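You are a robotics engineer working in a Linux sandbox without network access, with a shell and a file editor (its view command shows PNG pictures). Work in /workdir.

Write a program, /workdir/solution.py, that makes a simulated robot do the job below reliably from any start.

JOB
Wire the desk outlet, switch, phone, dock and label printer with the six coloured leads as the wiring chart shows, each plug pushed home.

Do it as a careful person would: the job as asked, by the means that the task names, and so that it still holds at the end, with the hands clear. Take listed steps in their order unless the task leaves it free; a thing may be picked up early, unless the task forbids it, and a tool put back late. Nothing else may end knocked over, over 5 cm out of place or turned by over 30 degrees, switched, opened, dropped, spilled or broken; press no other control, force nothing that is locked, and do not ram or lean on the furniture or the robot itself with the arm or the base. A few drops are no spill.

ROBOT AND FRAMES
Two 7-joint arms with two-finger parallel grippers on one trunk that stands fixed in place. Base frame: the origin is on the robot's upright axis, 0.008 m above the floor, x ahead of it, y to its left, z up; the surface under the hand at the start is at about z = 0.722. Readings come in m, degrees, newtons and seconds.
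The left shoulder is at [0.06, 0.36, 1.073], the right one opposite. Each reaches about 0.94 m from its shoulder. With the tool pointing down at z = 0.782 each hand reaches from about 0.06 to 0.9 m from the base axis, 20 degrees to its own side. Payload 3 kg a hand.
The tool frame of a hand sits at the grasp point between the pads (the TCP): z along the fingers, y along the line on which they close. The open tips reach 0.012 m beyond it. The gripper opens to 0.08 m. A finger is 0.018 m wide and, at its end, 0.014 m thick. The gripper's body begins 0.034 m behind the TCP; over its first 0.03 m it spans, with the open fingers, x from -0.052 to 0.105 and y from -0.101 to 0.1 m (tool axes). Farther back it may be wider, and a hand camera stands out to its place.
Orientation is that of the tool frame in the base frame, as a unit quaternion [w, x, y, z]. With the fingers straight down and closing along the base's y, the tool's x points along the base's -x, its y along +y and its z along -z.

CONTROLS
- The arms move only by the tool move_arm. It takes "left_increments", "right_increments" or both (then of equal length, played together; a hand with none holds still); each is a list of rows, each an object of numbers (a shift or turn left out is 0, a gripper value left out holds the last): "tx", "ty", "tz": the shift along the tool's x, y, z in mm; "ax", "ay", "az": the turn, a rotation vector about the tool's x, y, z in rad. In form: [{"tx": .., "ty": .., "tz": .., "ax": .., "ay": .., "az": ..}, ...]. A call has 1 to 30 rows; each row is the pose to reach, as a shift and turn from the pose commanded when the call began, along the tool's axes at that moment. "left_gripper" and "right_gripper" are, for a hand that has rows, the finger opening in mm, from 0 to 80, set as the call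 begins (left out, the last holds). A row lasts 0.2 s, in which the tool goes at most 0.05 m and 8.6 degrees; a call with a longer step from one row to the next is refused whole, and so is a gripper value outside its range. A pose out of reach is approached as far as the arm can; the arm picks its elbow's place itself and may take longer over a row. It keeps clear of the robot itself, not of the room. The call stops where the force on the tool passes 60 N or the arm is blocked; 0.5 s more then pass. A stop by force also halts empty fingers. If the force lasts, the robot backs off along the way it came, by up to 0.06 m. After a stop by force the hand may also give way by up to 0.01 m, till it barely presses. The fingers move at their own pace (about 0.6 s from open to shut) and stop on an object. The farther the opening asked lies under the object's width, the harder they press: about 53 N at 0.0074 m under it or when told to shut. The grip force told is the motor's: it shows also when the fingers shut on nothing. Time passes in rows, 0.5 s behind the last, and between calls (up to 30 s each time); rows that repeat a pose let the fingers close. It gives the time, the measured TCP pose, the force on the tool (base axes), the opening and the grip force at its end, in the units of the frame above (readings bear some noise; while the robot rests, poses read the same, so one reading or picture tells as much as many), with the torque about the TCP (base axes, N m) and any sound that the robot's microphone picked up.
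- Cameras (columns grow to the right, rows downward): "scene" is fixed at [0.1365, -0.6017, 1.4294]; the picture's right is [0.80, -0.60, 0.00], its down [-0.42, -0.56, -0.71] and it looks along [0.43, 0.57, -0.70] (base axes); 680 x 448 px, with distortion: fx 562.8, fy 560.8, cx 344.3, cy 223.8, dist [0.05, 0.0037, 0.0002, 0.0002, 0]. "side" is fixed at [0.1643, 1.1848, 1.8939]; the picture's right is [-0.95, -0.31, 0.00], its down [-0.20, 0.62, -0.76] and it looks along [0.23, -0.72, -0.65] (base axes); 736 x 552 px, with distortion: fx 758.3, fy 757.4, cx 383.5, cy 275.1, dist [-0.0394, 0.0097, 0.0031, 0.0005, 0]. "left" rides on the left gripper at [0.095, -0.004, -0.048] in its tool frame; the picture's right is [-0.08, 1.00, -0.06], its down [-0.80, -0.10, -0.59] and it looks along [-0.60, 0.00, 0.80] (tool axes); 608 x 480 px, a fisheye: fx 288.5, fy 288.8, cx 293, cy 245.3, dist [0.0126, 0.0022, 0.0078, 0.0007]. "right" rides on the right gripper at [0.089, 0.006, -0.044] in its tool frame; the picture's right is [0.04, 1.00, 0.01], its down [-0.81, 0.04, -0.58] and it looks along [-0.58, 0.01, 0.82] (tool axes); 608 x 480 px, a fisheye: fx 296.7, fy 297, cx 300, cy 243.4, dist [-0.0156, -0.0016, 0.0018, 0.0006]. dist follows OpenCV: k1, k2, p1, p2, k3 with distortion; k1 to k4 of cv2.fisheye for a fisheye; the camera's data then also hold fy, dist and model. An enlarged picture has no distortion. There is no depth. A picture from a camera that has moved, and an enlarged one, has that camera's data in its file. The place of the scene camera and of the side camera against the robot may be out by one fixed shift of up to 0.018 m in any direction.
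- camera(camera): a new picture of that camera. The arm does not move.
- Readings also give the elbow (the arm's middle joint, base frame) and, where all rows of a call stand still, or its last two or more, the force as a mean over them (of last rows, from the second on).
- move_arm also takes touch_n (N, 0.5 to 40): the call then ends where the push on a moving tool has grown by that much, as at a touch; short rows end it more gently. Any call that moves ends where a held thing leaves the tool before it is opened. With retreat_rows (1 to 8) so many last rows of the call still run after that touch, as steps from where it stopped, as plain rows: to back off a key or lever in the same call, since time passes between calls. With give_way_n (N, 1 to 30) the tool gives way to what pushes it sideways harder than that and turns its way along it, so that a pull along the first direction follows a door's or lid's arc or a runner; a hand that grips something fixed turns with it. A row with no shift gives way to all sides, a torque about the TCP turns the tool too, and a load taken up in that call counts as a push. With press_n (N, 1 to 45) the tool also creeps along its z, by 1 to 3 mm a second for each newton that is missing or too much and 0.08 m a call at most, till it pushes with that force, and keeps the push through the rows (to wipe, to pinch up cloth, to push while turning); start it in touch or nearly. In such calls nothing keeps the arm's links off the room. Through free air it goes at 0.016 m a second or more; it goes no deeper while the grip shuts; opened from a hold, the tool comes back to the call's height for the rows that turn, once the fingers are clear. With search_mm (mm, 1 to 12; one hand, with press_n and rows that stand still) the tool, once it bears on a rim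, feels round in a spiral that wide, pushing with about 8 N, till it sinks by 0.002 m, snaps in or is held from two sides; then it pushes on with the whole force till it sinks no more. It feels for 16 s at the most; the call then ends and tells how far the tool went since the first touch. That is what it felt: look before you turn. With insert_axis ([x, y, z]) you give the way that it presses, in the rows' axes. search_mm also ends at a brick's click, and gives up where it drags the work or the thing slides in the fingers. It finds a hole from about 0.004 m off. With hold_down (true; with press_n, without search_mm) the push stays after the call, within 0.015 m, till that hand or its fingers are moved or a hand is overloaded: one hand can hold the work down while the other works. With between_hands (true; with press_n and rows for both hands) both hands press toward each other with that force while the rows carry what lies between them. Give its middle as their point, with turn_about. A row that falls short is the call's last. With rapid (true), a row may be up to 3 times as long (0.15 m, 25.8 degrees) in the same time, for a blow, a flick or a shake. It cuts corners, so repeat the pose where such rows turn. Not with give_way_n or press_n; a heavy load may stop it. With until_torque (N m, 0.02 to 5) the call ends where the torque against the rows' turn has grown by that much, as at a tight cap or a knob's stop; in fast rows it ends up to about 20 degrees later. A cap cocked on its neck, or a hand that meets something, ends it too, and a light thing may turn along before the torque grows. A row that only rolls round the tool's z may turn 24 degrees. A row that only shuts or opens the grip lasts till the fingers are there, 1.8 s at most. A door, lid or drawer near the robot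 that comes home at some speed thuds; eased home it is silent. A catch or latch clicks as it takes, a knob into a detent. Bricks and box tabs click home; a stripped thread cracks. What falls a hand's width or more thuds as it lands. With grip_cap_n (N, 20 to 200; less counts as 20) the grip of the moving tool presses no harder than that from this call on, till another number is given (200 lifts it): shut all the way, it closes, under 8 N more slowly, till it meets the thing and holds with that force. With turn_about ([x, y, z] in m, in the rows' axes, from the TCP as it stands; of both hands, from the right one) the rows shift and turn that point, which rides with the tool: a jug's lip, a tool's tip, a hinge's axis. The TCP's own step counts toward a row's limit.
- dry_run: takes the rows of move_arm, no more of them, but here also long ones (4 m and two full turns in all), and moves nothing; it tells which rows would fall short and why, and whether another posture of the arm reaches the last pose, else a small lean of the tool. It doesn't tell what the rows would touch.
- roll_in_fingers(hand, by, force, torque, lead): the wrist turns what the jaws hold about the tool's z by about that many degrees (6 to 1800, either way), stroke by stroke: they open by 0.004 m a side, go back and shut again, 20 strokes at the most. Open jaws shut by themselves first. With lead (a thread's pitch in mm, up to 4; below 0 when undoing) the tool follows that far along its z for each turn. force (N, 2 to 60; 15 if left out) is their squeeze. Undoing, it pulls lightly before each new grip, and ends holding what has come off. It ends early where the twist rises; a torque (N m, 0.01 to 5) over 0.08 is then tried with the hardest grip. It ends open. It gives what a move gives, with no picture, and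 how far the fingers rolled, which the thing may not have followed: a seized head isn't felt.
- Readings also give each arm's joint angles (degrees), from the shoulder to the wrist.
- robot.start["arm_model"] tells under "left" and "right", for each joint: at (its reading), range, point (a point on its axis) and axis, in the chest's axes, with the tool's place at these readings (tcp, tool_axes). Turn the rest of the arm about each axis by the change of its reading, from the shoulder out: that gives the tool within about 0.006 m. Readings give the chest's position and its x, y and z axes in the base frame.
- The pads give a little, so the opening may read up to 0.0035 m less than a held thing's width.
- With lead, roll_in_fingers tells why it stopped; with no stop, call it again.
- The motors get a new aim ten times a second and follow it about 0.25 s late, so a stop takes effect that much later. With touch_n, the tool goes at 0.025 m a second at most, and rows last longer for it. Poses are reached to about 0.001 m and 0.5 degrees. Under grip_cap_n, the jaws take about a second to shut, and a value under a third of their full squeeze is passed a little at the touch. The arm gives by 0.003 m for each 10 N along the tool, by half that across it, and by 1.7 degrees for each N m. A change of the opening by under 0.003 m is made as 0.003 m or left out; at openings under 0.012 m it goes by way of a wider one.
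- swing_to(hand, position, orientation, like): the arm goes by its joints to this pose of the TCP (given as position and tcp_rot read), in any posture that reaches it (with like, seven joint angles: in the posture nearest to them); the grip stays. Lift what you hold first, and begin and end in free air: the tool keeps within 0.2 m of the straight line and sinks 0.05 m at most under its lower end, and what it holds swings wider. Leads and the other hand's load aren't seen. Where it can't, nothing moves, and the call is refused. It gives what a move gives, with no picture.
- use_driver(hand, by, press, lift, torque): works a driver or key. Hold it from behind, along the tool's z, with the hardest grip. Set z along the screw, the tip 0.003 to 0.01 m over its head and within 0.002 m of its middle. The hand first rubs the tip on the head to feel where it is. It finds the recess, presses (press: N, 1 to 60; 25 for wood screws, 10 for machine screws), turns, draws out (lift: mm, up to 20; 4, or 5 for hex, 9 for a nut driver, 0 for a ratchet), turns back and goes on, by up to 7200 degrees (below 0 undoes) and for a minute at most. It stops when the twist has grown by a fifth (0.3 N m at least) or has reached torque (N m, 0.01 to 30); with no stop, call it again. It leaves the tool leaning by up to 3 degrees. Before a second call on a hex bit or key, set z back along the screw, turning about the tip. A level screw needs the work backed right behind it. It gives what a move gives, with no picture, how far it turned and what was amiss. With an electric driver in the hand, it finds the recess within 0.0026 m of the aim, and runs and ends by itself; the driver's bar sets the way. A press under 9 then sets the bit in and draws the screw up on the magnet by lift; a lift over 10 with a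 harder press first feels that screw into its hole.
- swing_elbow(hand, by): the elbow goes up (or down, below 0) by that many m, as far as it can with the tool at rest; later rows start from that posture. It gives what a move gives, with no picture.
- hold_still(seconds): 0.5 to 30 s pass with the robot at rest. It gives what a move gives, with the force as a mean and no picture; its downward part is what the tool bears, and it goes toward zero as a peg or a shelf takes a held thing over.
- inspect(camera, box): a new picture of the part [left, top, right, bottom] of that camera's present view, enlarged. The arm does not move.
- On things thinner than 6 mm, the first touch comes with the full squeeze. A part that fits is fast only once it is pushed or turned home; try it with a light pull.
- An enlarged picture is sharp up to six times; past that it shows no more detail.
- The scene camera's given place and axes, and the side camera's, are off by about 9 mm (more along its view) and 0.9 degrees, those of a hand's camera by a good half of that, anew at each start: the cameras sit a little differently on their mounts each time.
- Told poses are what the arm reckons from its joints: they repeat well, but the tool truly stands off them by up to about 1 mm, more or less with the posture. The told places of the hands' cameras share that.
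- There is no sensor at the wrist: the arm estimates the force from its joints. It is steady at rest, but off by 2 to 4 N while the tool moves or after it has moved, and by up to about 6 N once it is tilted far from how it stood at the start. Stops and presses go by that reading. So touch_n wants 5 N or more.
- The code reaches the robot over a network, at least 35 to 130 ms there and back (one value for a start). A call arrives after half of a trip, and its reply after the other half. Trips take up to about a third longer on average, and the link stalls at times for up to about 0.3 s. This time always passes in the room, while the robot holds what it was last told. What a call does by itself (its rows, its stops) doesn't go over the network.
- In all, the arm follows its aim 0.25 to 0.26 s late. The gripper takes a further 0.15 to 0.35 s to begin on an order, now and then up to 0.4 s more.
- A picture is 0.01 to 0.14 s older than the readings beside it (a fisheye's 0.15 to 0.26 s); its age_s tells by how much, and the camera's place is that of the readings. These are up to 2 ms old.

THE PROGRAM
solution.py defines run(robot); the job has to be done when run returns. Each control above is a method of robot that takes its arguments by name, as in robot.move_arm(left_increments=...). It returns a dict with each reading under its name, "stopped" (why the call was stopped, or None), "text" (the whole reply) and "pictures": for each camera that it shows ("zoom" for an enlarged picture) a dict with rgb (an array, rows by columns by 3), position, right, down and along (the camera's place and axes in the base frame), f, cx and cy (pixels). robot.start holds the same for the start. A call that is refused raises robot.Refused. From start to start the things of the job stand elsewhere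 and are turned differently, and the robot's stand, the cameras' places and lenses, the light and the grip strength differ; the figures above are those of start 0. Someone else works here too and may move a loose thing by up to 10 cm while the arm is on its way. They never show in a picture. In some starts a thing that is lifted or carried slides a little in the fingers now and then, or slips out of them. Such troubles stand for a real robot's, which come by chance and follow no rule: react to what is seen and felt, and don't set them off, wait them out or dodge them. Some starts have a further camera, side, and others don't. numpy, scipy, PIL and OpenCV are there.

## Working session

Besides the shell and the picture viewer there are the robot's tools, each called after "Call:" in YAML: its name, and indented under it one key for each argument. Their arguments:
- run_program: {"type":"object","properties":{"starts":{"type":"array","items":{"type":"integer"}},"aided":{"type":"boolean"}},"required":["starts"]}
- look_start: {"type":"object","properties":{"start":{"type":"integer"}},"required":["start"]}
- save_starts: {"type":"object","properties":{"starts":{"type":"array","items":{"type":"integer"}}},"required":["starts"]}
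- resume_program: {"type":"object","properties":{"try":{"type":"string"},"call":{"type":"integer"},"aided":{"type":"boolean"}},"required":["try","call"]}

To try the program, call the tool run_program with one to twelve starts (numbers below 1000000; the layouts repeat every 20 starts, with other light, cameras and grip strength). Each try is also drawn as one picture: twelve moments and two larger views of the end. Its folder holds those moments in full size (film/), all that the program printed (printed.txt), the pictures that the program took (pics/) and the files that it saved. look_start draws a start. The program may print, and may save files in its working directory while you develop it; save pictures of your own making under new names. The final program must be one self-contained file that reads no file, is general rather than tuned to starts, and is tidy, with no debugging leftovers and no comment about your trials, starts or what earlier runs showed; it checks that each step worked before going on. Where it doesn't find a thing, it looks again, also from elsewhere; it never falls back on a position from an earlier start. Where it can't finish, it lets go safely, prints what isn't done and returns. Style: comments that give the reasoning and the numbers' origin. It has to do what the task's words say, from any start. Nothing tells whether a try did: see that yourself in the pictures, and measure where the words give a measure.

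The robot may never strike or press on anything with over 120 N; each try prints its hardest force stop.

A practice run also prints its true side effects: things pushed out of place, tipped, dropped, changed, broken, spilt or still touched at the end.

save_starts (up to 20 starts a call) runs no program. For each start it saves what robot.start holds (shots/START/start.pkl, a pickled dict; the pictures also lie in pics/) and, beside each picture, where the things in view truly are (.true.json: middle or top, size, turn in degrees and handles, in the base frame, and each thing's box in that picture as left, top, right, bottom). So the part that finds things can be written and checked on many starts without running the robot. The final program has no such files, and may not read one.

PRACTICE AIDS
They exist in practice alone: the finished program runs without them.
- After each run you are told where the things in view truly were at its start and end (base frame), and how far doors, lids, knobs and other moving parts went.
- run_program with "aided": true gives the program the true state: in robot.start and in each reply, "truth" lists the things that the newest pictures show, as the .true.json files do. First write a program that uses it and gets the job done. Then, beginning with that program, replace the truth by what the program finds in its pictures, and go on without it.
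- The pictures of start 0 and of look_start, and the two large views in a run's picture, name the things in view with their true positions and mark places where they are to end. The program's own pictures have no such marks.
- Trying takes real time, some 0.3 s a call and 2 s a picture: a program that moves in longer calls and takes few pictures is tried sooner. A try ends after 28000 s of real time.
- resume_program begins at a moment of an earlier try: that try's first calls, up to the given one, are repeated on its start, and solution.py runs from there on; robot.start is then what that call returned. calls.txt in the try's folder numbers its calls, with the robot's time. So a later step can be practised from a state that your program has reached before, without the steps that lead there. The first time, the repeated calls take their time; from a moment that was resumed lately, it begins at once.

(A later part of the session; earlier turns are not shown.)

Call:
run_program:
  starts: [0,1,2,3]
  aided: true

```text
start 0: the program ran to its end; ended at 100 s after 79 calls; force stops 0; side effects: none; picture: runs/009_start0/film.png
truly, at the start (base frame, m): yellow lead middle [0.457, 0.127, 0.725]; yellow plug middle [0.544, 0.187, 0.729], turned -74.0 degrees; yellow plug middle [0.577, 0.142, 0.729], turned -71.0 degrees; black lead middle [0.368, 0.246, 0.72]; black plug middle [0.446, 0.298, 0.728], turned -82.0 degrees; black plug middle [0.494, 0.255, 0.728], turned -79.0 degrees; blue lead middle [0.459, -0.116, 0.725]; blue plug middle [0.563, -0.064, 0.729], turned -79.0 degrees; blue plug middle [0.574, -0.157, 0.729], turned -96.0 degrees; green lead middle [0.463, 0.036, 0.725]; green plug middle [0.572, 0.023, 0.727], turned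 -128.0 degrees; green plug middle [0.561, -0.016, 0.727], turned -98.0 degrees; red lead middle [0.335, -0.259, 0.726]; red plug middle [0.452, -0.224, 0.729], turned -96.0 degrees; red plug middle [0.429, -0.344, 0.729], turned -113.0 degrees; white lead middle [0.421, -0.236, 0.725]
truly, at the end (base frame, m): yellow lead middle [0.457, 0.127, 0.725]; yellow plug middle [0.544, 0.187, 0.729], turned -74.0 degrees; yellow plug middle [0.577, 0.142, 0.729], turned -71.0 degrees; black lead middle [0.368, 0.246, 0.72]; black plug middle [0.446, 0.298, 0.728], turned -82.0 degrees; black plug middle [0.494, 0.255, 0.728], turned -79.0 degrees; blue lead middle [0.459, -0.116, 0.725]; blue plug middle [0.563, -0.064, 0.729], turned -79.0 degrees; blue plug middle [0.574, -0.157, 0.729], turned -96.0 degrees; green lead middle [0.463, 0.036, 0.725]; green plug middle [0.572, 0.023, 0.727], turned -128.0 degrees; green plug middle [0.561, -0.016, 0.727], turned -98.0 degrees; red lead middle [0.335, -0.259, 0.726]; red plug middle [0.452, -0.224, 0.729], turned -96.0 degrees; red plug middle [0.429, -0.344, 0.729], turned -113.0 degrees; white lead middle [0.421, -0.236, 0.725]
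cal left [0.1  0.16] [ 2.0759  1.4919 -5.261 ] [ 0.1481 -0.4139  0.1253] scale 1.0293 z 0.7225
chart True
cal right [0.1 0.2] [ 7.3345  4.4054 -0.3628] [-0.2775 -0.5629  0.4363] scale 1.0234 z 0.7228
row [0.6501 0.0734 0.7225] -9.94
OUTLET [ -0.9 150.5   0. ] 0.15
SWITCH [0. 0. 0.] 0.0
PHONE [ -12.3 -161.7    0. ] 9.69
DOCK [  -0.1 -325.6    0.3] -0.04
PRINTER [   0.7 -470.1    0. ] 1.04
t 89

start 1: the program ran to its end; ended at 107 s after 79 calls; force stops 0; side effects: none; picture: runs/009_start1/film.png
truly, at the start (base frame, m): yellow lead middle [0.35, 0.16, 0.732]; yellow plug middle [0.461, 0.194, 0.734], turned -83.0 degrees; yellow plug middle [0.459, 0.129, 0.734], turned -91.0 degrees; black lead middle [0.289, 0.289, 0.73]; black plug middle [0.321, 0.409, 0.733], turned -48.0 degrees; black plug middle [0.426, 0.287, 0.733], turned -70.0 degrees; blue lead middle [0.416, 0.078, 0.733]; blue plug middle [0.523, 0.052, 0.734], turned -128.0 degrees; blue plug middle [0.508, 0.016, 0.734], turned -106.0 degrees; green lead middle [0.411, 0.128, 0.73]; green plug middle [0.514, 0.178, 0.733], turned -80.0 degrees; green plug middle [0.525, 0.118, 0.733], turned -80.0 degrees; red lead middle [0.387, -0.222, 0.73]; red plug middle [0.452, -0.181, 0.734], turned -88.0 degrees; red plug middle [0.528, -0.22, 0.734], turned -77.0 degrees; white lead middle [0.45, -0.013, 0.73]
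truly, at the end (base frame, m): yellow lead middle [0.35, 0.16, 0.732]; yellow plug middle [0.461, 0.194, 0.734], turned -83.0 degrees; yellow plug middle [0.459, 0.129, 0.734], turned -91.0 degrees; black lead middle [0.289, 0.289, 0.73]; black plug middle [0.321, 0.409, 0.733], turned -48.0 degrees; black plug middle [0.426, 0.287, 0.733], turned -70.0 degrees; blue lead middle [0.416, 0.078, 0.733]; blue plug middle [0.523, 0.052, 0.734], turned -128.0 degrees; blue plug middle [0.508, 0.016, 0.734], turned -106.0 degrees; green lead middle [0.411, 0.128, 0.73]; green plug middle [0.514, 0.178, 0.733], turned -80.0 degrees; green plug middle [0.525, 0.118, 0.733], turned -80.0 degrees; red lead middle [0.387, -0.222, 0.73]; red plug middle [0.452, -0.181, 0.734], turned -88.0 degrees; red plug middle [0.528, -0.22, 0.734], turned -77.0 degrees; white lead middle [0.45, -0.013, 0.73]
cal left [0.14 0.19] [-2.0119  2.9779 -6.0007] [ 0.4179  0.2335 -0.1767] scale 1.0160 z 0.7284
chart True
cal right [0.12 0.21] [ -4.8739  -1.1813 -12.7403] [ 0.1575  0.1169 -0.0173] scale 1.0197 z 0.7272
row [0.5619 0.2521 0.7284] 12.94
OUTLET [  0.2 152.4   0. ] 0.09
SWITCH [0. 0. 0.] 0.0
PHONE [  -7.8 -191.4    0. ] -1.4
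DOCK [  -3.1 -330.7   -1.2] -0.22
PRINTER [ -44.4 -421.4    0. ] -41.71
t 92

start 2: the program ran to its end; ended at 106 s after 79 calls; force stops 0; side effects: none; picture: runs/009_start2/film.png
truly, at the start (base frame, m): yellow lead middle [0.62, 0.156, 0.74]; yellow plug middle [0.72, 0.224, 0.743], turned -84.0 degrees; yellow plug middle [0.732, 0.103, 0.743], turned -79.0 degrees; black lead middle [0.616, 0.282, 0.739]; black plug middle [0.712, 0.316, 0.742], turned -94.0 degrees; black plug middle [0.733, 0.25, 0.742], turned -95.0 degrees; blue lead middle [0.525, -0.085, 0.741]; blue plug middle [0.622, -0.08, 0.743], turned -109.0 degrees; blue plug middle [0.642, -0.111, 0.743], turned -92.0 degrees; green lead middle [0.577, -0.025, 0.739]; green plug middle [0.643, 0.044, 0.742], turned -68.0 degrees; green plug middle [0.692, 0.021, 0.742], turned -52.0 degrees; red lead middle [0.56, -0.36, 0.74]; red plug middle [0.616, -0.24, 0.743], turned -47.0 degrees; red plug middle [0.682, -0.367, 0.743], turned -61.0 degrees; white lead middle [0.598, -0.174, 0.739]
truly, at the end (base frame, m): yellow lead middle [0.62, 0.156, 0.74]; yellow plug middle [0.72, 0.224, 0.743], turned -84.0 degrees; yellow plug middle [0.732, 0.103, 0.743], turned -79.0 degrees; black lead middle [0.616, 0.282, 0.739]; black plug middle [0.712, 0.316, 0.742], turned -94.0 degrees; black plug middle [0.733, 0.25, 0.742], turned -95.0 degrees; blue lead middle [0.525, -0.085, 0.741]; blue plug middle [0.622, -0.08, 0.743], turned -109.0 degrees; blue plug middle [0.642, -0.111, 0.743], turned -92.0 degrees; green lead middle [0.577, -0.025, 0.739]; green plug middle [0.643, 0.044, 0.742], turned -68.0 degrees; green plug middle [0.692, 0.021, 0.742],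 turned -52.0 degrees; red lead middle [0.56, -0.36, 0.74]; red plug middle [0.616, -0.24, 0.743], turned -47.0 degrees; red plug middle [0.682, -0.367, 0.743], turned -61.0 degrees; white lead middle [0.598, -0.174, 0.739]
cal left [0.2  0.21] [-4.3071  5.8841  1.613 ] [ 0.5413 -0.1351  0.3054] scale 0.9641 z 0.7391
chart True
cal right [0.11 0.21] [ 2.9112  1.1444 -3.4003] [-0.4504 -0.6169  0.1981] scale 0.9739 z 0.7358
row [0.7775 0.1202 0.7391] -6.54
OUTLET [ -0.5 160.5   0. ] 0.17
SWITCH [0. 0. 0.] 0.0
PHONE [ -10.1 -201.     0. ] -1.2
DOCK [   0.  -347.4   -3.4] -0.4
PRINTER [ -23.1 -484.9    0. ] 8.21
t 87

start 3: the program ran to its end; ended at 101 s after 79 calls; force stops 0; side effects: none; picture: runs/009_start3/film.png
truly, at the start (base frame, m): yellow lead middle [0.478, 0.061, 0.726]; yellow plug middle [0.574, 0.103, 0.729], turned -95.0 degrees; yellow plug middle [0.598, 0.034, 0.729], turned -85.0 degrees; black lead middle [0.596, 0.205, 0.725]; black plug middle [0.72, 0.208, 0.728], turned -88.0 degrees; black plug middle [0.679, 0.167, 0.728], turned -86.0 degrees; blue lead middle [0.492, -0.132, 0.727]; blue plug middle [0.569, -0.145, 0.729], turned -139.0 degrees; blue plug middle [0.612, -0.174, 0.729], turned -101.0 degrees; green lead middle [0.485, -0.073, 0.726]; green plug middle [0.582, -0.054, 0.728], turned -97.0 degrees; green plug middle [0.604, -0.076, 0.728], turned -82.0 degrees; red lead middle [0.48, -0.389, 0.726]; red plug middle [0.55, -0.5, 0.729], turned -163.0 degrees; red plug middle [0.513, -0.453, 0.729], turned -124.0 degrees; white lead middle [0.455, -0.288, 0.726]
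truly, at the end (base frame, m): yellow lead middle [0.478, 0.061, 0.726]; yellow plug middle [0.574, 0.103, 0.729], turned -95.0 degrees; yellow plug middle [0.598, 0.034, 0.729], turned -85.0 degrees; black lead middle [0.596, 0.205, 0.725]; black plug middle [0.72, 0.208, 0.728], turned -88.0 degrees; black plug middle [0.679, 0.167, 0.728], turned -86.0 degrees; blue lead middle [0.492, -0.132, 0.727]; blue plug middle [0.569, -0.145, 0.729], turned -139.0 degrees; blue plug middle [0.612, -0.174, 0.729], turned -101.0 degrees; green lead middle [0.485, -0.073, 0.726]; green plug middle [0.582, -0.054, 0.728], turned -97.0 degrees; green plug middle [0.604, -0.076, 0.728], turned -82.0 degrees; red lead middle [0.48, -0.389, 0.726]; red plug middle [0.55, -0.5, 0.729], turned -163.0 degrees; red plug middle [0.513, -0.453, 0.729], turned -124.0 degrees; white lead middle [0.455, -0.288, 0.726]
cal left [0.14 0.23] [-1.6951  6.1399  5.2861] [-0.5184 -0.0026 -0.0965] scale 0.9968 z 0.7226
chart True
cal right [0.08 0.19] [-0.5177 -4.126  -9.7191] [-0.1824 -0.193  -0.0558] scale 0.9964 z 0.7225
row [0.7159 0.0079 0.7226] -11.02
OUTLET [ -0.4 155.5   0. ] 0.12
SWITCH [0. 0. 0.] 0.0
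PHONE [  -5.9 -171.1    0. ] -7.19
DOCK [  -0.5 -335.    -0.1] -0.14
PRINTER [ -14.8 -443.3    0. ] 1.88
t 86
```

```bash
cd /workdir && ls -la . dev src runs && wc -l src/*.py
```

```text
.:
total 44
drwxr-xr-x  9 agent agent 4096 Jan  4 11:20 .
drwxr-xr-x 22 root  root  4096 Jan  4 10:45 ..
drwxr-xr-x  4 agent agent 4096 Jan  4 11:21 dev
drwxr-xr-x  2 agent agent 4096 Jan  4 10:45 pics
drwxr-xr-x 13 agent agent 4096 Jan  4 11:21 runs
drwxr-xr-x 22 agent agent 4096 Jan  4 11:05 shots
-rw-r--r--  1 agent agent 1148 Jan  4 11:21 solution.py
drwxr-xr-x  2 agent agent 4096 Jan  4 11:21 src
drwxr-xr-x  3 agent agent 4096 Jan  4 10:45 start0
drwxr-xr-x  2 agent agent 4096 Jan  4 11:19 v

dev:
total 116
drwxr-xr-x 4 agent agent  4096 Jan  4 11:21 .
drwxr-xr-x 9 agent agent  4096 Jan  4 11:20 ..
drwxr-xr-x 2 agent agent  4096 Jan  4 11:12 __pycache__
-rwxr-xr-x 1 agent agent   602 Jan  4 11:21 build.sh
-rw-r--r-- 1 agent agent   293 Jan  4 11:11 cal0.pkl
-rw-r--r-- 1 agent agent  2570 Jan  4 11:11 cal1.py
-rw-r--r-- 1 agent agent   551 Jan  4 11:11 dev0.pkl
-rw-r--r-- 1 agent agent   585 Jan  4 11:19 dev0b.pkl
-rw-r--r-- 1 agent agent  5848 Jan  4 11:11 lib0.py
-rw-r--r-- 1 agent agent  1034 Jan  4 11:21 m_survey.py
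-rw-r--r-- 1 agent agent  2251 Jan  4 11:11 meas1.py
-rw-r--r-- 1 agent agent  1097 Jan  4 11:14 meas2.py
-rw-r--r-- 1 agent agent   272 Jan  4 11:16 meas3.py
-rw-r--r-- 1 agent agent  2948 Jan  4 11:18 meas4.py
-rw-r--r-- 1 agent agent  1913 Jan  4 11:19 meas5.py
-rw-r--r-- 1 agent agent   741 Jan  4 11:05 mont.py
-rw-r--r-- 1 agent agent  1112 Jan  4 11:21 rec.py
-rw-r--r-- 1 agent agent   684 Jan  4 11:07 show.py
drwxr-xr-x 3 agent agent  4096 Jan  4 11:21 snap
-rw-r--r-- 1 agent agent 30602 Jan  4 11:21 sol.py
-rw-r--r-- 1 agent agent  1738 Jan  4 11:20 t1.py

runs:
total 52
drwxr-xr-x 13 agent agent 4096 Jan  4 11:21 .
drwxr-xr-x  9 agent agent 4096 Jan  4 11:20 ..
drwxr-xr-x  4 agent agent 4096 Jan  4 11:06 002_start0
drwxr-xr-x  4 agent agent 4096 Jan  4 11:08 003_start0
drwxr-xr-x  4 agent agent 4096 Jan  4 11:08 004_start0
drwxr-xr-x  4 agent agent 4096 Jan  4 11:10 005_start0
drwxr-xr-x  4 agent agent 4096 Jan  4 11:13 006_start0
drwxr-xr-x  4 agent agent 4096 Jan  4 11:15 007_start0
drwxr-xr-x  4 agent agent 4096 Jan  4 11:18 008_start0
drwxr-xr-x  5 agent agent 4096 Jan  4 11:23 009_start0
drwxr-xr-x  5 agent agent 4096 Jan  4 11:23 009_start1
drwxr-xr-x  5 agent agent 4096 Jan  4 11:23 009_start2
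drwxr-xr-x  5 agent agent 4096 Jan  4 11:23 009_start3

src:
total 44
drwxr-xr-x 2 agent agent  4096 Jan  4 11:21 .
drwxr-xr-x 9 agent agent  4096 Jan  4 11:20 ..
-rw-r--r-- 1 agent agent 10052 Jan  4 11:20 a_base.py
-rw-r--r-- 1 agent agent 11810 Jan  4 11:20 b_devices.py
-rw-r--r-- 1 agent agent  2428 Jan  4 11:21 c_chart.py
-rw-r--r-- 1 agent agent  6312 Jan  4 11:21 m_survey.py
  262 src/a_base.py
  208 src/b_devices.py
   42 src/c_chart.py
  118 src/m_survey.py
  630 total
```

```bash
cd /workdir && cat src/a_base.py
```

```text
"""Wire the desk devices with the six leads as the chart shows."""
import itertools
from collections import namedtuple
from functools import lru_cache

import cv2
import numpy as np
from PIL import Image, ImageDraw, ImageFont
from scipy import ndimage
from scipy.optimize import least_squares
from scipy.spatial import cKDTree
from scipy.spatial.transform import Rotation

MM = 0.001
UP = np.array([0.0, 0.0, 1.0])


class Stuck(Exception):
    """A step that the rest depends on could not be done."""


# ------------------------------------------------------------------ geometry

def turn(axis, degrees):
    return Rotation.from_euler(axis, degrees, degrees=True).as_matrix()


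def rotvec(matrix):
    return Rotation.from_matrix(matrix).as_rotvec()


def matrix_of(vector):
    return Rotation.from_rotvec(vector).as_matrix()


def norm(vectors):
    return np.linalg.norm(vectors, axis=-1)


def unit(vectors):
    return vectors / (norm(vectors)[..., None] + 1e-12)


def heading(vector):
    return float(np.degrees(np.arctan2(vector[1], vector[0])))


def wrap(degrees):
    return (degrees + 180) % 360 - 180


class Pose:
    """A frame: origin p, and its axes as the columns of R."""

    def __init__(self, p=(0, 0, 0), R=np.eye(3)):
        self.p, self.R = np.array(p, float), np.array(R, float)

    def __call__(self, points):
        return np.asarray(points) @ self.R.T + self.p

    def __matmul__(self, other):
        return Pose(self(other.p), self.R @ other.R)

    def local(self, points):
        return (np.asarray(points) - self.p) @ self.R

    def inverse(self):
        return Pose(-self.p @ self.R, self.R.T)

    def shifted(self, by):
        return Pose(self.p + by, self.R)

    def nudged(self, twist):
        """Shifted by twist[:3] and turned by twist[3:], both in its own axes."""
        return self @ Pose(twist[:3], matrix_of(twist[3:6]))

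    def twist_to(self, other):
        return np.r_[self.local(other.p), rotvec(self.R.T @ other.R)]

    @property
    def ahead(self):
        return self.R[:, 0]

    @property
    def yaw(self):
        return heading(self.ahead)


def tool_axes(yaw, lean=0.0, roll=0.0):
    """Fingers down, camera looking along yaw; with lean they point ahead."""
    return turn("z", yaw) @ turn("x", roll) @ turn("y", -lean) @ np.diag([-1.0, 1.0, -1.0])


# ------------------------------------------------------------------ pictures

class Sheet:
    """A pixel grid on a plane, centred on a point; sizes in metres."""

    def __init__(self, centre, right, down, width, height, pixel):
        self.centre, self.pixel = np.array(centre, float), pixel
        self.axes = np.array([right, down], float)
        self.shape = (int(height / pixel) | 1, int(width / pixel) | 1)
        self.middle = np.array([self.shape[1] // 2, self.shape[0] // 2])

    @classmethod
    def level(cls, centre, yaw, width, depth, pixel):
        """Seen from above, with the direction yaw pointing up the sheet."""
        R = turn("z", yaw)
        return cls(centre, -R[:, 1], -R[:, 0], width, depth, pixel)

    def point(self, uv):
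        return self.centre + (np.asarray(uv) - self.middle) * self.pixel @ self.axes

    def uv(self, points):
        return (np.asarray(points) - self.centre) @ self.axes.T / self.pixel + self.middle

    def points(self):
        return self.point(np.dstack(np.indices(self.shape)[::-1]))


class View:
    """A picture with its camera; fix is the calibrated error of the mount."""

    def __init__(self, shot, fix=np.zeros(6)):
        self.shot, self.rgb = shot, np.ascontiguousarray(shot["rgb"])
        u, _, vt = np.linalg.svd(np.array([shot["right"], shot["down"], shot["along"]]).T)
        self.told = Pose(shot["position"], u @ vt)
        self.pose = self.told.nudged(fix)
        self.focal = np.array([shot["f"], shot.get("fy", shot["f"])])
        self.centre = np.array([shot["cx"], shot["cy"]])

    def project(self, points):
        q = self.pose.local(points)
        if self.shot.get("model") == "fisheye":
            off = norm(q[..., :2]) + 1e-12
            angle = np.arctan2(off, q[..., 2])
            gain = angle * np.polyval(np.r_[self.shot["dist"][::-1], 1], angle ** 2) / off
        else:
            gain = 1 / np.maximum(q[..., 2], 1e-6)
        return self.centre + self.focal * q[..., :2] * gain[..., None]

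    def rays(self, uv):
        """Directions of pixels; only asked of enlarged pictures, which have no distortion."""
        xy = (np.asarray(uv) - self.centre) / self.focal
        return unit(np.concatenate([xy, np.ones_like(xy[..., :1])], -1)) @ self.pose.R.T

    def shows(self, points, margin=0):
        uv = self.project(points)
        return np.all((uv >= margin) & (uv <= np.array(self.rgb.shape[1::-1]) - 1 - margin), -1)

    def pixel_at(self, point):
        """Size in metres that a pixel has at this point."""
        return self.pose.local(point)[2] / self.focal[0]

    def flatten(self, sheet, image=None, border=cv2.BORDER_REPLICATE):
        """The picture (or a map made from it) as it lies on a sheet."""
        image = (self.rgb if image is None else image).astype(np.float32)
        shrink = sheet.pixel / max(self.pixel_at(sheet.centre), 1e-4)
        if shrink > 1.3:
            image = cv2.GaussianBlur(image, (0, 0), 0.4 * shrink)
        uv = self.project(sheet.points()).astype(np.float32)
        return cv2.remap(image, uv[..., 0], uv[..., 1], cv2.INTER_LINEAR, borderMode=border)


def blur(image, sigma):
    return cv2.GaussianBlur(image, (0, 0), sigma)


def peak_of(scores):
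    """Best score of a map and its place (u, v), to a fraction of a pixel."""
    _, best, _, (u, v) = cv2.minMaxLoc(scores)
    place = np.array([u, v], float)
    for k, (line, i) in enumerate(((scores[v], u), (scores[:, u], v))):
        if 0 < i < len(line) - 1:
            place[k] += 0.5 * (line[i - 1] - line[i + 1]) / (line[i - 1] - 2 * best + line[i + 1] - 1e-9)
    return best, place


# ------------------------------------------------------------------ the arms

class Hand:
    """One arm, moved by poses in the base frame, and its camera."""

    def __init__(self, robot, name, reading):
        self.robot, self.name, self.reading = robot, name, reading
        self.side = 1 if name == "left" else -1
        self.shoulder = np.array([0.06, 0.36 * self.side, 1.073])
        self.aim, self.aim_samples = self.pose, 1
        self.fix = np.zeros(6)
        self.lens = self.glance()
        self.mount = self.pose.inverse() @ self.lens.told
        self.heard = ""

    @property
    def pose(self):
        w, x, y, z = self.reading[self.name + "_tcp_rot"]
        return Pose(self.reading[self.name + "_position"], Rotation.from_quat([x, y, z, w]).as_matrix())

    @property
    def force(self):
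        return np.array(self.reading[self.name + "_ft_force"])

    @property
    def opening(self):
        return self.reading[self.name + "_opening"]

    def move(self, *goals, step=0.04, rest=0, grip=None, loaded=False, **options):
        """Go through the goals in rows of `step`; False if stopped or short of reach.

        `loaded` says that the tool may end up pressing on something."""
        path, last = [], self.aim
        for goal in goals:
            twist = last.twist_to(goal)
            degrees_per_row = min(7.5, 2 + 200 * step)
            rows = int(np.ceil(max(norm(twist[:3]) / step, np.degrees(norm(twist[3:])) / degrees_per_row, 1)))
            path += [last.nudged(twist * (k + 1) / rows) for k in range(rows)]
            last = goal
        path += [last] * rest
        if grip is not None:
            options[self.name + "_gripper"] = float(grip / MM)
        self.heard = ""
        # 22 rows of 7.5 degrees keep the rotation vectors of a call under half a turn.
        return all(self._play(path[k:k + 22], options, loaded) for k in range(0, len(path), 22))

    def _play(self, path, options, loaded):
        twists = [self.aim.twist_to(pose) / [MM, MM, MM, 1, 1, 1] for pose in path]
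        rows = [dict(zip(("tx", "ty", "tz", "ax", "ay", "az"), map(float, twist))) for twist in twists]
        self.reading = self.robot.move_arm(**{self.name + "_increments": rows}, **options)
        text = self.reading["text"]
        self.heard += " ".join(line for line in text.splitlines() if line.startswith("heard"))
        miss = path[-1].twist_to(self.pose)
        if self.reading["stopped"] or "out of reach" in text:
            self.aim, self.aim_samples = self.pose, 0
            return False
        self.aim = path[-1]
        if not loaded:
            # Rows count from the commanded pose, which isn't told. Joint friction scatters the
            # readings round it by half a millimetre, so their running mean recovers it.
            self.aim_samples = 1 if norm(miss[:3]) > 3 * MM else min(self.aim_samples + 1, 12)
            self.aim = self.aim.nudged(miss / self.aim_samples)
        return True

    def settle(self, seconds=0.5):
        self.reading = self.robot.hold_still(seconds=seconds)

    def glance(self):
        return View(self.robot.camera(camera=self.name)["pictures"][self.name], self.fix)

    def look(self, point, radius):
        """An enlarged picture of a ball round the point."""
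        self.lens.pose = (self.pose @ self.mount).nudged(self.fix)
        size = np.array(self.lens.rgb.shape[1::-1])
        half = min(self.lens.focal[0] * np.arctan2(radius, norm(point - self.lens.pose.p)), size.min() / 2)
        middle = np.clip(self.lens.project(point), half, size - half)
        box = [int(round(edge)) for edge in np.r_[middle - half, middle + half]]
        return View(self.robot.inspect(camera=self.name, box=box)["pictures"]["zoom"], self.fix)

    def viewpoint(self, point, distance, yaw, elevation, lean, roll=0.0):
        """The tool pose that has the camera look at a point from so far and so steeply."""
        R = tool_axes(yaw, lean, roll)
        sight = (turn("z", yaw) @ turn("y", elevation))[:, 0]
        return Pose(point - distance * sight - R @ self.mount.p, R)
```

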